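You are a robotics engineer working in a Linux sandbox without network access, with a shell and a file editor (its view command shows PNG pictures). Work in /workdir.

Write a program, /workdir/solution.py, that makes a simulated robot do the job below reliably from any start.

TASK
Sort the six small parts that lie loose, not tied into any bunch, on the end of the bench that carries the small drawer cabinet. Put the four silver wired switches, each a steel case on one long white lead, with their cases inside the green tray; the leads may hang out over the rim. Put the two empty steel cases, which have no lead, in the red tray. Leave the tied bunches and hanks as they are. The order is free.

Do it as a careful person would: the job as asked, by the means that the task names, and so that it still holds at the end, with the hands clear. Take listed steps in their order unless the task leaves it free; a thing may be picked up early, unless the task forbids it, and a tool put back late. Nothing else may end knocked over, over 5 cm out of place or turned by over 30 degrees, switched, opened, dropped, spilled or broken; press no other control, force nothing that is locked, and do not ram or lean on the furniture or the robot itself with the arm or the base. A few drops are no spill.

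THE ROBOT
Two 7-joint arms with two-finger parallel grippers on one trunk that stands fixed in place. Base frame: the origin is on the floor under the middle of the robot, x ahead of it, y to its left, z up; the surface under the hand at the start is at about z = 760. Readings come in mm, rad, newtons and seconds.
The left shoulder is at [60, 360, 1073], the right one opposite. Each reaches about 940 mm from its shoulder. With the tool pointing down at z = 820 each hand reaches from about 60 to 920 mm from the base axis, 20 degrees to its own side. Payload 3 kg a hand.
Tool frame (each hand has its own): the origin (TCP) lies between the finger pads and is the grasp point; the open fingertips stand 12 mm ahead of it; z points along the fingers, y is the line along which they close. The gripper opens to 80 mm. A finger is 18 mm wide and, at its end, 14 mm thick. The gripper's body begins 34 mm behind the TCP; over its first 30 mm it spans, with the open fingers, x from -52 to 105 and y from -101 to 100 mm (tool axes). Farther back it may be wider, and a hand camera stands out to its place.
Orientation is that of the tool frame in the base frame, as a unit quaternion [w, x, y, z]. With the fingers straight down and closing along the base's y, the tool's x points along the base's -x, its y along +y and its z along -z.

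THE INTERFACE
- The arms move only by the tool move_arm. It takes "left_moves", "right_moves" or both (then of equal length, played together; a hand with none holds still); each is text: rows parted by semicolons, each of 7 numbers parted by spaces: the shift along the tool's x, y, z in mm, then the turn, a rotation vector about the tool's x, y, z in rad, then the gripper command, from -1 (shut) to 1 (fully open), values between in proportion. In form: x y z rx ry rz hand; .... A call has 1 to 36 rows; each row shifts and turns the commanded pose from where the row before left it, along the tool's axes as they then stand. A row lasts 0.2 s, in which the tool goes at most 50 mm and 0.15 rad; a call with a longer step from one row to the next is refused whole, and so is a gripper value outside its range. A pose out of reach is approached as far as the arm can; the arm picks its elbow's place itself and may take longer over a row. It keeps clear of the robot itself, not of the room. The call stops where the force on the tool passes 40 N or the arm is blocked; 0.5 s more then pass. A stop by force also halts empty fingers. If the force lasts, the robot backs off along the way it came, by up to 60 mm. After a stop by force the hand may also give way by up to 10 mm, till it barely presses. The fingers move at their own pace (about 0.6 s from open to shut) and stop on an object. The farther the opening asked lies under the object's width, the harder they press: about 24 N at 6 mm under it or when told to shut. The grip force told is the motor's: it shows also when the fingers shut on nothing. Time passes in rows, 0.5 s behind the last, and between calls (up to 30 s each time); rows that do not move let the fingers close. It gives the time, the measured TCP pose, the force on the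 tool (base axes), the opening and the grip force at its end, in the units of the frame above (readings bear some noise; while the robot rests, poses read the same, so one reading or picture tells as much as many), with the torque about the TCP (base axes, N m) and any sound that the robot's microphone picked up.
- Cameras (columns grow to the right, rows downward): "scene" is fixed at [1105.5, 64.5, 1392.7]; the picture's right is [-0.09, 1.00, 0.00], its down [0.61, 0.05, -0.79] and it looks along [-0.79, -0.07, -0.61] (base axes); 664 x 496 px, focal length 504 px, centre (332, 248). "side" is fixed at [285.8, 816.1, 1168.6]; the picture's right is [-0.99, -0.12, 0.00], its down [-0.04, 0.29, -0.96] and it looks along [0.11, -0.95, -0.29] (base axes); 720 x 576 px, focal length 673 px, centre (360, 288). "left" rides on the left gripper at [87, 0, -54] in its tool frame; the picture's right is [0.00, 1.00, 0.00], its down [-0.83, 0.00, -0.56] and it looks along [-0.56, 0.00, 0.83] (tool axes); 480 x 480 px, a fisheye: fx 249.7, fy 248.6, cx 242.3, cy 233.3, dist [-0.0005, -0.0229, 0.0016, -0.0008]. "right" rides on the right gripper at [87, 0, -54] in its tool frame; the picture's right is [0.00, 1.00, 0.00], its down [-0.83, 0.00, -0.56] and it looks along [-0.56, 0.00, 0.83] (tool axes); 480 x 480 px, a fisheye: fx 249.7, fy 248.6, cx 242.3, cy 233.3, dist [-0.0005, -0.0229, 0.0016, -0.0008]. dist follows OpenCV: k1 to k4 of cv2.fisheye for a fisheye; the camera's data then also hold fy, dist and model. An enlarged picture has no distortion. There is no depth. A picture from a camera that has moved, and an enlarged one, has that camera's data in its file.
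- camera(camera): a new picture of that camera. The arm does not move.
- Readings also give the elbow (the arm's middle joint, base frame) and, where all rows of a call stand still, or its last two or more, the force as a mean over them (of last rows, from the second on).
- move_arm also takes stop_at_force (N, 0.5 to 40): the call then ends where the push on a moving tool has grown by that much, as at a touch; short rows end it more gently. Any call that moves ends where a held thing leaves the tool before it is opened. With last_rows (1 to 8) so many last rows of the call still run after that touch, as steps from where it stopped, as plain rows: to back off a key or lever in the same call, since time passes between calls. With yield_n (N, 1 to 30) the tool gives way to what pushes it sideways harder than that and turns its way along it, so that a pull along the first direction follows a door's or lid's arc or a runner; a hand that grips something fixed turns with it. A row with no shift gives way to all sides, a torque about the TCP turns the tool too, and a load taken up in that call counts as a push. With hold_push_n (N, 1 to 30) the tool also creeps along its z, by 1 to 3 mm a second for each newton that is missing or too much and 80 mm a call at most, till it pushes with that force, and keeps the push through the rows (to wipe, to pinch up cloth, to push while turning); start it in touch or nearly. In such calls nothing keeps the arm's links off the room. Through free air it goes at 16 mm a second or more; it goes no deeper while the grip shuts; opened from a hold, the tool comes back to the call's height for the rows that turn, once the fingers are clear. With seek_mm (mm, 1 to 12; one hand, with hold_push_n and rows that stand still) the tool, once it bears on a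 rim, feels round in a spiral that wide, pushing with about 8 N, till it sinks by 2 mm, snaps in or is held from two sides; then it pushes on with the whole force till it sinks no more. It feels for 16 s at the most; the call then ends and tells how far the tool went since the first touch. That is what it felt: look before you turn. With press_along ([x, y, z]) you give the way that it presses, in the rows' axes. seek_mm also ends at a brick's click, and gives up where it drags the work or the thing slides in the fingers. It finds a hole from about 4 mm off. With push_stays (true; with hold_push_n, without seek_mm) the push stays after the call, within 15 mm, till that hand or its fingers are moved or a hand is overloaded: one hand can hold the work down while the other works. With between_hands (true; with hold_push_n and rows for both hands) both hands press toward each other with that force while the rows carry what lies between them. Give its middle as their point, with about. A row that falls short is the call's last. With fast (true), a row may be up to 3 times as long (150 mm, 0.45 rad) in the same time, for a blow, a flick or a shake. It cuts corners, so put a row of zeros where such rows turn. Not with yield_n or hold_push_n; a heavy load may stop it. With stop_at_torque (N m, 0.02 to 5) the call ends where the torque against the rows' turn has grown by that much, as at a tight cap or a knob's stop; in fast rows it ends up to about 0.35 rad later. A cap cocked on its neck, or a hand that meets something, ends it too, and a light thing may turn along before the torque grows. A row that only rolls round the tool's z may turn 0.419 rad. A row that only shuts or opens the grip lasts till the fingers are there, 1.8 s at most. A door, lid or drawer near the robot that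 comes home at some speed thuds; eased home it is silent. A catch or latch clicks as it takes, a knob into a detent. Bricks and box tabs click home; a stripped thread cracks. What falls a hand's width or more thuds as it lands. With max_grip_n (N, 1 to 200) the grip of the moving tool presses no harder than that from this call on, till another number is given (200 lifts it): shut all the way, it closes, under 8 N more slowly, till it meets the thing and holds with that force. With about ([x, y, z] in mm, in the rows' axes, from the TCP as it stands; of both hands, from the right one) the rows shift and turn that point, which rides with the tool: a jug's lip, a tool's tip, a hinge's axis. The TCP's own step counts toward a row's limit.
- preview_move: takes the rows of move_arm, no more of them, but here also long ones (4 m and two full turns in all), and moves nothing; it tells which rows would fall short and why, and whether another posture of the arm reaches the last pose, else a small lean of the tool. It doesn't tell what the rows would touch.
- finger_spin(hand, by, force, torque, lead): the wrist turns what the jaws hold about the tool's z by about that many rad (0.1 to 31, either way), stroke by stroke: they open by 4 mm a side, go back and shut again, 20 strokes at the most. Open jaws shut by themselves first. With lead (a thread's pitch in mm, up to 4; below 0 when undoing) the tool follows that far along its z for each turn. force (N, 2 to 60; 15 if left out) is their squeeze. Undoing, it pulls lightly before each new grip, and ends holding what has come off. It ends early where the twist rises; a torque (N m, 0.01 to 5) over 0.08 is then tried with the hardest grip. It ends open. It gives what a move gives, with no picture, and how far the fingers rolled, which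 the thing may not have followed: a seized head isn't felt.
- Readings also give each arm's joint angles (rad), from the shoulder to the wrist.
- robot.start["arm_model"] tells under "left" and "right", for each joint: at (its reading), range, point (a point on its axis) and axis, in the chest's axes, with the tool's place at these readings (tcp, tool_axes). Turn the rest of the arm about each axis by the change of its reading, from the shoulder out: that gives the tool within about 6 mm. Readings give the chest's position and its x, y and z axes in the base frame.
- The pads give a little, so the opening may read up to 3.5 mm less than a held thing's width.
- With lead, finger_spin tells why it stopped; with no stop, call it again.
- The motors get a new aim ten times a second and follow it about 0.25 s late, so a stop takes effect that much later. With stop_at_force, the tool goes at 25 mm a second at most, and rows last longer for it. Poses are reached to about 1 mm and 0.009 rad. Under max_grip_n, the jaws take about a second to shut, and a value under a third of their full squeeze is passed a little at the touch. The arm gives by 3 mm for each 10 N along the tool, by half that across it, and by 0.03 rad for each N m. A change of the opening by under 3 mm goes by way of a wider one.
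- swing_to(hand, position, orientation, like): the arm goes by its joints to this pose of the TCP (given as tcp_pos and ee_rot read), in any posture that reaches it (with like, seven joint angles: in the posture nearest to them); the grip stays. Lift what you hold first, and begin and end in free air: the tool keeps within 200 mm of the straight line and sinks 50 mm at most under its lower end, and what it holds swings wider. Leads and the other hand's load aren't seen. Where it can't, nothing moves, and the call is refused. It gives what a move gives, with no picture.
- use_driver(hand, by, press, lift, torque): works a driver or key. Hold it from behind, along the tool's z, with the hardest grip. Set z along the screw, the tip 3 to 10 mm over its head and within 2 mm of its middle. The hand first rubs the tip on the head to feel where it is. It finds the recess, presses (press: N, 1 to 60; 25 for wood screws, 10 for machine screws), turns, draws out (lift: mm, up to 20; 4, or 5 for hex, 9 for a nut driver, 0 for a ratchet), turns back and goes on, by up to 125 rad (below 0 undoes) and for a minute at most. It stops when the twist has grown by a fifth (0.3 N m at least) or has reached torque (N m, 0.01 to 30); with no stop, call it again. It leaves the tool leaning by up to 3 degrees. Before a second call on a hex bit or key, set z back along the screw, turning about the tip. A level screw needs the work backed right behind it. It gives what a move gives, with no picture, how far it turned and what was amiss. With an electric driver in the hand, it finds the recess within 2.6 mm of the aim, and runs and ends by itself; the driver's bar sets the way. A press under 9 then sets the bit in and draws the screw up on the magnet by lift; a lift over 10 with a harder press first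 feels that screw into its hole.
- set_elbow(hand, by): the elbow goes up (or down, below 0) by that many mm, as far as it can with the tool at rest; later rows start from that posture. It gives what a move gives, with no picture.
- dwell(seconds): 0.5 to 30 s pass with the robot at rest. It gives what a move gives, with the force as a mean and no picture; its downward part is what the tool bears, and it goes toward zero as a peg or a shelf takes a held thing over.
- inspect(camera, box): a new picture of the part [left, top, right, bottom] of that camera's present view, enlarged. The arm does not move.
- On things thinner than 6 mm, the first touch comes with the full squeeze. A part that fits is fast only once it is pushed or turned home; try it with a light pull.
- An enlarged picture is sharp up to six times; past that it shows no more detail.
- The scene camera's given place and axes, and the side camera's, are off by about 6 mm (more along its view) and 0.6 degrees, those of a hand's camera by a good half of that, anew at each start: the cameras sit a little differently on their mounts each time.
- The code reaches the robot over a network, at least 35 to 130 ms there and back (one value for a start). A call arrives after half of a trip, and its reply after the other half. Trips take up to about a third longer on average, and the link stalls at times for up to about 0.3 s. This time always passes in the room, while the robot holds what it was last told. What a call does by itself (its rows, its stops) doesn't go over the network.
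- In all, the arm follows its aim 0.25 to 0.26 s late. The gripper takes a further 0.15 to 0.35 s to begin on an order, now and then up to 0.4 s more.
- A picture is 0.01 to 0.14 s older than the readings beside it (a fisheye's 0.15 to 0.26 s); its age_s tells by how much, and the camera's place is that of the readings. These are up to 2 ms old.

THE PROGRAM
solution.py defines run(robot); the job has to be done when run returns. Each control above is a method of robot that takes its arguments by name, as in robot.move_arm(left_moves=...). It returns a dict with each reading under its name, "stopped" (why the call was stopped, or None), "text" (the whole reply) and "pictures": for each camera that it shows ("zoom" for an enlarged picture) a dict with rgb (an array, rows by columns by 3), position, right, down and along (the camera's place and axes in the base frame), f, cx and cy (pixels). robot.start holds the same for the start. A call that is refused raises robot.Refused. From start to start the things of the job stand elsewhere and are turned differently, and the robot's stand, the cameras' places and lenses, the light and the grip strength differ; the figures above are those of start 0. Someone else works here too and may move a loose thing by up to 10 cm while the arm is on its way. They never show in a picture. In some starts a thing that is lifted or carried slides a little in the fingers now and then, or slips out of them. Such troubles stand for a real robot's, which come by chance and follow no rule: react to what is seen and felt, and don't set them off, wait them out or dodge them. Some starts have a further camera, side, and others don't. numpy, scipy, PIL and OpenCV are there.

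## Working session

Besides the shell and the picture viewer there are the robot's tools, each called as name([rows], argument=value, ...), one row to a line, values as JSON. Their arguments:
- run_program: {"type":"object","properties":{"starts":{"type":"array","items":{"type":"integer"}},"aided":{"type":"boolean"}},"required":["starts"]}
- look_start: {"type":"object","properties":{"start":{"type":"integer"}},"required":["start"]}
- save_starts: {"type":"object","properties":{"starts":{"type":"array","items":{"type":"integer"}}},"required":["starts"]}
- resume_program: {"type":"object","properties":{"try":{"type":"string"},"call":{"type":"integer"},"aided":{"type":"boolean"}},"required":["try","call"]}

Start 0 reads:
t: 0.0
left_tcp_pos: [594.3, 293.8, 1054.0]
left_ee_rot: [0.0, 0.0, 1.0, 0.0]
left_wrist_force: [0.3, -0.2, -0.3]
left_ft_torque: [0.04, 0.0, -0.01]
left_width: 79.9
left_finger_force: 0.0
left_joint angles: [0.082, -0.01, 0.042, 2.126, 0.0, 1.026, 0.122]
left_elbow: [139.8, 350.8, 1391.7]
right_tcp_pos: [546.0, -302.2, 1040.3]
right_ee_rot: [0.0, 0.0, 1.0, 0.0]
right_wrist_force: [0.1, 0.3, -0.3]
right_ft_torque: [0.0, -0.03, 0.01]
right_width: 79.8
right_finger_force: 0.0
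right_joint angles: [0.061, -0.138, 0.056, 2.311, 0.009, 0.967, 0.112]
right_elbow: [98.5, -353.6, 1395.2]
chest position: [0.1, -0.1, 1073.1]
chest axes: [[1.0, 0.0, 0.0], [0.0, 1.0, 0.0], [0.0, 0.0, 1.0]]
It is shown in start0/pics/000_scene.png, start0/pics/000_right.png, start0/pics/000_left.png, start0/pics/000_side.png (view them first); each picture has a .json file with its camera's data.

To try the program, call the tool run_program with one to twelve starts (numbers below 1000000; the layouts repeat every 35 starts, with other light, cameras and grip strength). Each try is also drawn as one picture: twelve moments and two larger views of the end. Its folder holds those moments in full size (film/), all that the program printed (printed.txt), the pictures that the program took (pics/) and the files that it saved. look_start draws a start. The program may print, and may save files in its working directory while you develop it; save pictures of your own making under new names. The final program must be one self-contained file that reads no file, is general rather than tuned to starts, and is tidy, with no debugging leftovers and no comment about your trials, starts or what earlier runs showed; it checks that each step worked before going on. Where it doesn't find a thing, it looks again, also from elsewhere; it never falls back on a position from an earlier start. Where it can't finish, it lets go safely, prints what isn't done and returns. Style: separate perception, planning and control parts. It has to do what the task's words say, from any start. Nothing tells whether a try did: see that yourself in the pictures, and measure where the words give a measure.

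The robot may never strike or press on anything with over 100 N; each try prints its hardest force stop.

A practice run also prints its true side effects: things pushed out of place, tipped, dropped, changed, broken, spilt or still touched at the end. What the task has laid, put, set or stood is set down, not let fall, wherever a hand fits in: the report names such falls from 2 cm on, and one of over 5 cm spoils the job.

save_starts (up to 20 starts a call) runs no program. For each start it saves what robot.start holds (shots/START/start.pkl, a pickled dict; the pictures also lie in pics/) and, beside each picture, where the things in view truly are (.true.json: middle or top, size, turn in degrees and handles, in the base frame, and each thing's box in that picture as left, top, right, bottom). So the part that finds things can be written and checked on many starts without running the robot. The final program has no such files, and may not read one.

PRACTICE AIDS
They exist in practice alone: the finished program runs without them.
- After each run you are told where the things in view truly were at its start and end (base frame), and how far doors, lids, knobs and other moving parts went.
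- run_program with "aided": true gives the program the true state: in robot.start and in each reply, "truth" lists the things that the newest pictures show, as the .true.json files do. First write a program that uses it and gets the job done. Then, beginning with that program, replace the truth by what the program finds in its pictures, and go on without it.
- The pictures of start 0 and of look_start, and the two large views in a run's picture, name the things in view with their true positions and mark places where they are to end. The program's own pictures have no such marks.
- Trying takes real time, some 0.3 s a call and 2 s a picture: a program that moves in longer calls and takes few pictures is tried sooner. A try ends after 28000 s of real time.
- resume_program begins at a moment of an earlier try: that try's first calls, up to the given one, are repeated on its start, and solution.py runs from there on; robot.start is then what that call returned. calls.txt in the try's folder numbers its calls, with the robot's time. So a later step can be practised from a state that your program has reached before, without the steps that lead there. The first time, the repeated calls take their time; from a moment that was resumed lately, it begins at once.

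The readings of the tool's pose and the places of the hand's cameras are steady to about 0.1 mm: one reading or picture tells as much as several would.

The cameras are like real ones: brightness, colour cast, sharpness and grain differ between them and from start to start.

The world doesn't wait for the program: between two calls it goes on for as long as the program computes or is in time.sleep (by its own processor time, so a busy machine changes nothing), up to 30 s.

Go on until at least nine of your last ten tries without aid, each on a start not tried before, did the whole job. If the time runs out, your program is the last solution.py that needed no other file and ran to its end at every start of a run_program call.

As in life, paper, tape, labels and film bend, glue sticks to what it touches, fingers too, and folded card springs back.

```bash
cd /workdir; ls -laR . | head -60; for f in start0/pics/*.json; do echo $f; cat $f; echo; done; nproc; free -g; python3 -V; python3 -c "import cv2, numpy, scipy; print(cv2.__version__, numpy.__version__, scipy.__version__)"; pip list 2>/dev/null
```

```text
.:
total 16
drwxr-xr-x  4 agent agent 4096 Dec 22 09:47 .
drwxr-xr-x 22 root  root  4096 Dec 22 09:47 ..
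drwxr-xr-x  2 agent agent 4096 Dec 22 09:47 pics
drwxr-xr-x  3 agent agent 4096 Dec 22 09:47 start0

./pics:
total 8
drwxr-xr-x 2 agent agent 4096 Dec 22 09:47 .
drwxr-xr-x 4 agent agent 4096 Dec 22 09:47 ..

./start0:
total 12
drwxr-xr-x 3 agent agent 4096 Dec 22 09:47 .
drwxr-xr-x 4 agent agent 4096 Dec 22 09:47 ..
drwxr-xr-x 2 agent agent 4096 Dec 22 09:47 pics

./start0/pics:
total 1588
drwxr-xr-x 2 agent agent   4096 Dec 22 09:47 .
drwxr-xr-x 3 agent agent   4096 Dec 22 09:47 ..
-rw-r--r-- 1 agent agent    269 Jan  1  1970 000_left.json
-rw-r--r-- 1 agent agent 259299 Jan  1  1970 000_left.png
-rw-r--r-- 1 agent agent    270 Jan  1  1970 000_right.json
-rw-r--r-- 1 agent agent 305439 Jan  1  1970 000_right.png
-rw-r--r-- 1 agent agent    194 Jan  1  1970 000_scene.json
-rw-r--r-- 1 agent agent 457144 Jan  1  1970 000_scene.png
-rw-r--r-- 1 agent agent    194 Jan  1  1970 000_side.json
-rw-r--r-- 1 agent agent 573010 Jan  1  1970 000_side.png
start0/pics/000_left.json
{"position": [507.7, 293.5, 1107.7], "right": [0.0005, 1.0, 0.0], "down": [0.8267, -0.0004, 0.5626], "along": [0.5626, -0.0002, -0.8267], "f": 249.7, "cx": 242.3, "cy": 233.3, "fy": 248.6, "dist": [-0.0005, -0.0229, 0.0016, -0.0008], "model": "fisheye", "age_s": 0.176}
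start0/pics/000_right.json
{"position": [459.6, -302.6, 1093.3], "right": [0.0004, 1.0, 0.0002], "down": [0.8266, -0.0005, 0.5628], "along": [0.5628, -0.0, -0.8266], "f": 249.7, "cx": 242.3, "cy": 233.3, "fy": 248.6, "dist": [-0.0005, -0.0229, 0.0016, -0.0008], "model": "fisheye", "age_s": 0.244}
start0/pics/000_scene.json
{"position": [1105.5, 64.5, 1392.7], "right": [-0.0893, 0.996, 0.0], "down": [0.6052, 0.0542, -0.7942], "along": [-0.791, -0.0709, -0.6076], "f": 504.0, "cx": 332.0, "cy": 248.0, "age_s": 0.066}
start0/pics/000_side.json
{"position": [285.8, 816.1, 1168.6], "right": [-0.9929, -0.1192, 0.0], "down": [-0.035, 0.292, -0.9558], "along": [0.1139, -0.949, -0.2941], "f": 672.8, "cx": 360.0, "cy": 288.0, "age_s": 0.069}
2
               total        used        free      shared  buff/cache   available
Mem:               3           0           3           0           0           3
Swap:              0           0           0
Python 3.13.15
4.12.0 2.3.5 1.16.1
```

View /workdir/start0/pics/000_scene.png

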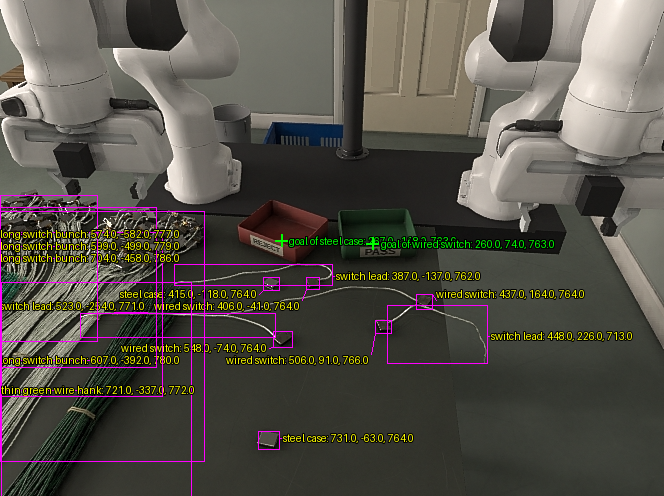

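View /workdir/start0/pics/000_right.png

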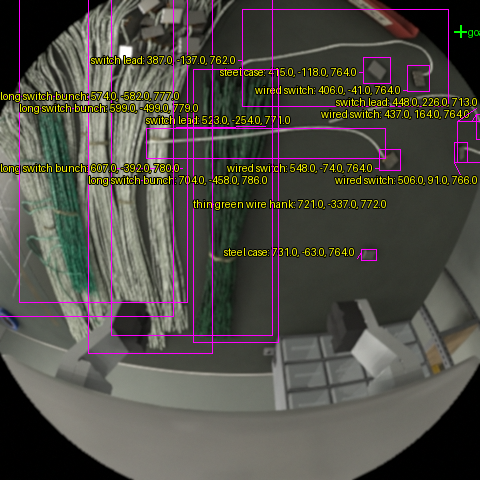

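View /workdir/start0/pics/000_left.png

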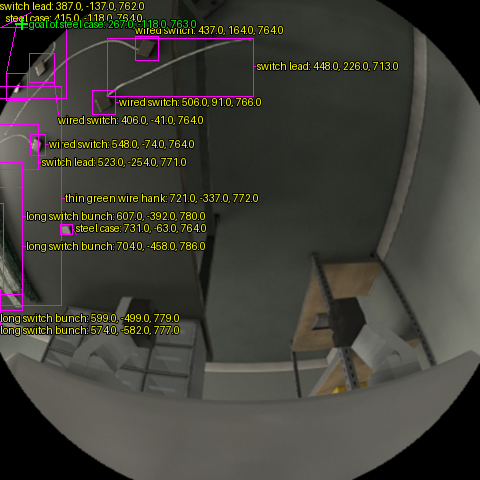

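View /workdir/start0/pics/000_side.png

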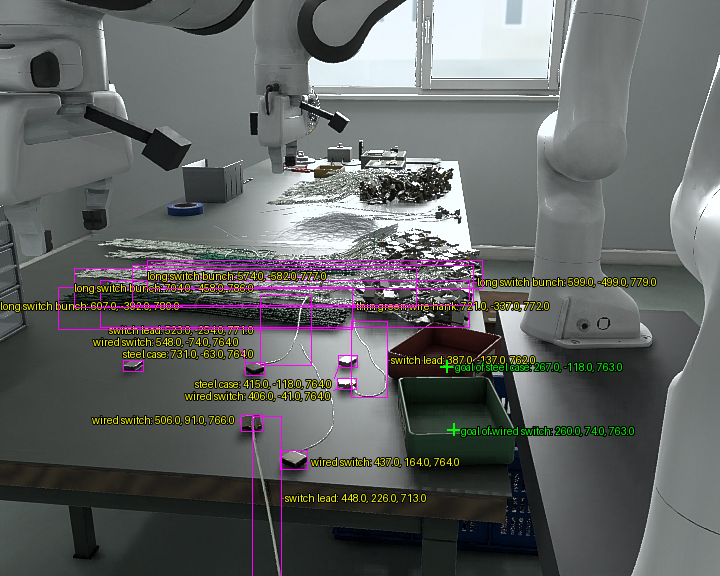

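save_starts(starts=[0,1,2,3,4,5,6,7,8,9,10,11,12,13,14,15,16,17,18,19])

```text
shots/0: start.pkl, pics/000_scene.true.json, pics/000_right.true.json, pics/000_left.true.json, pics/000_side.true.json
shots/1: start.pkl, pics/000_scene.true.json, pics/000_right.true.json, pics/000_left.true.json, pics/000_side.true.json
shots/2: start.pkl, pics/000_scene.true.json, pics/000_right.true.json, pics/000_left.true.json, pics/000_side.true.json
shots/3: start.pkl, pics/000_scene.true.json, pics/000_right.true.json, pics/000_left.true.json, pics/000_side.true.json
shots/4: start.pkl, pics/000_scene.true.json, pics/000_right.true.json, pics/000_left.true.json, pics/000_side.true.json
shots/5: start.pkl, pics/000_scene.true.json, pics/000_right.true.json, pics/000_left.true.json, pics/000_side.true.json
shots/6: start.pkl, pics/000_scene.true.json, pics/000_right.true.json, pics/000_left.true.json, pics/000_side.true.json
shots/7: start.pkl, pics/000_scene.true.json, pics/000_right.true.json, pics/000_left.true.json, pics/000_side.true.json
shots/8: start.pkl, pics/000_scene.true.json, pics/000_right.true.json, pics/000_left.true.json, pics/000_side.true.json
shots/9: start.pkl, pics/000_scene.true.json, pics/000_right.true.json, pics/000_left.true.json, pics/000_side.true.json
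shots/10: start.pkl, pics/000_scene.true.json, pics/000_right.true.json, pics/000_left.true.json, pics/000_side.true.json
shots/11: start.pkl, pics/000_scene.true.json, pics/000_right.true.json, pics/000_left.true.json, pics/000_side.true.json
shots/12: start.pkl, pics/000_scene.true.json, pics/000_right.true.json, pics/000_left.true.json, pics/000_side.true.json
shots/13: start.pkl, pics/000_scene.true.json, pics/000_right.true.json, pics/000_left.true.json, pics/000_side.true.json
shots/14: start.pkl, pics/000_scene.true.json, pics/000_right.true.json, pics/000_left.true.json, pics/000_side.true.json
shots/15: start.pkl, pics/000_scene.true.json, pics/000_right.true.json, pics/000_left.true.json, pics/000_side.true.json
shots/16: start.pkl, pics/000_scene.true.json, pics/000_right.true.json, pics/000_left.true.json, pics/000_side.true.json
shots/17: start.pkl, pics/000_scene.true.json, pics/000_right.true.json, pics/000_left.true.json, pics/000_side.true.json
shots/18: start.pkl, pics/000_scene.true.json, pics/000_right.true.json, pics/000_left.true.json, pics/000_side.true.json
shots/19: start.pkl, pics/000_scene.true.json, pics/000_right.true.json, pics/000_left.true.json, pics/000_side.true.json
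```

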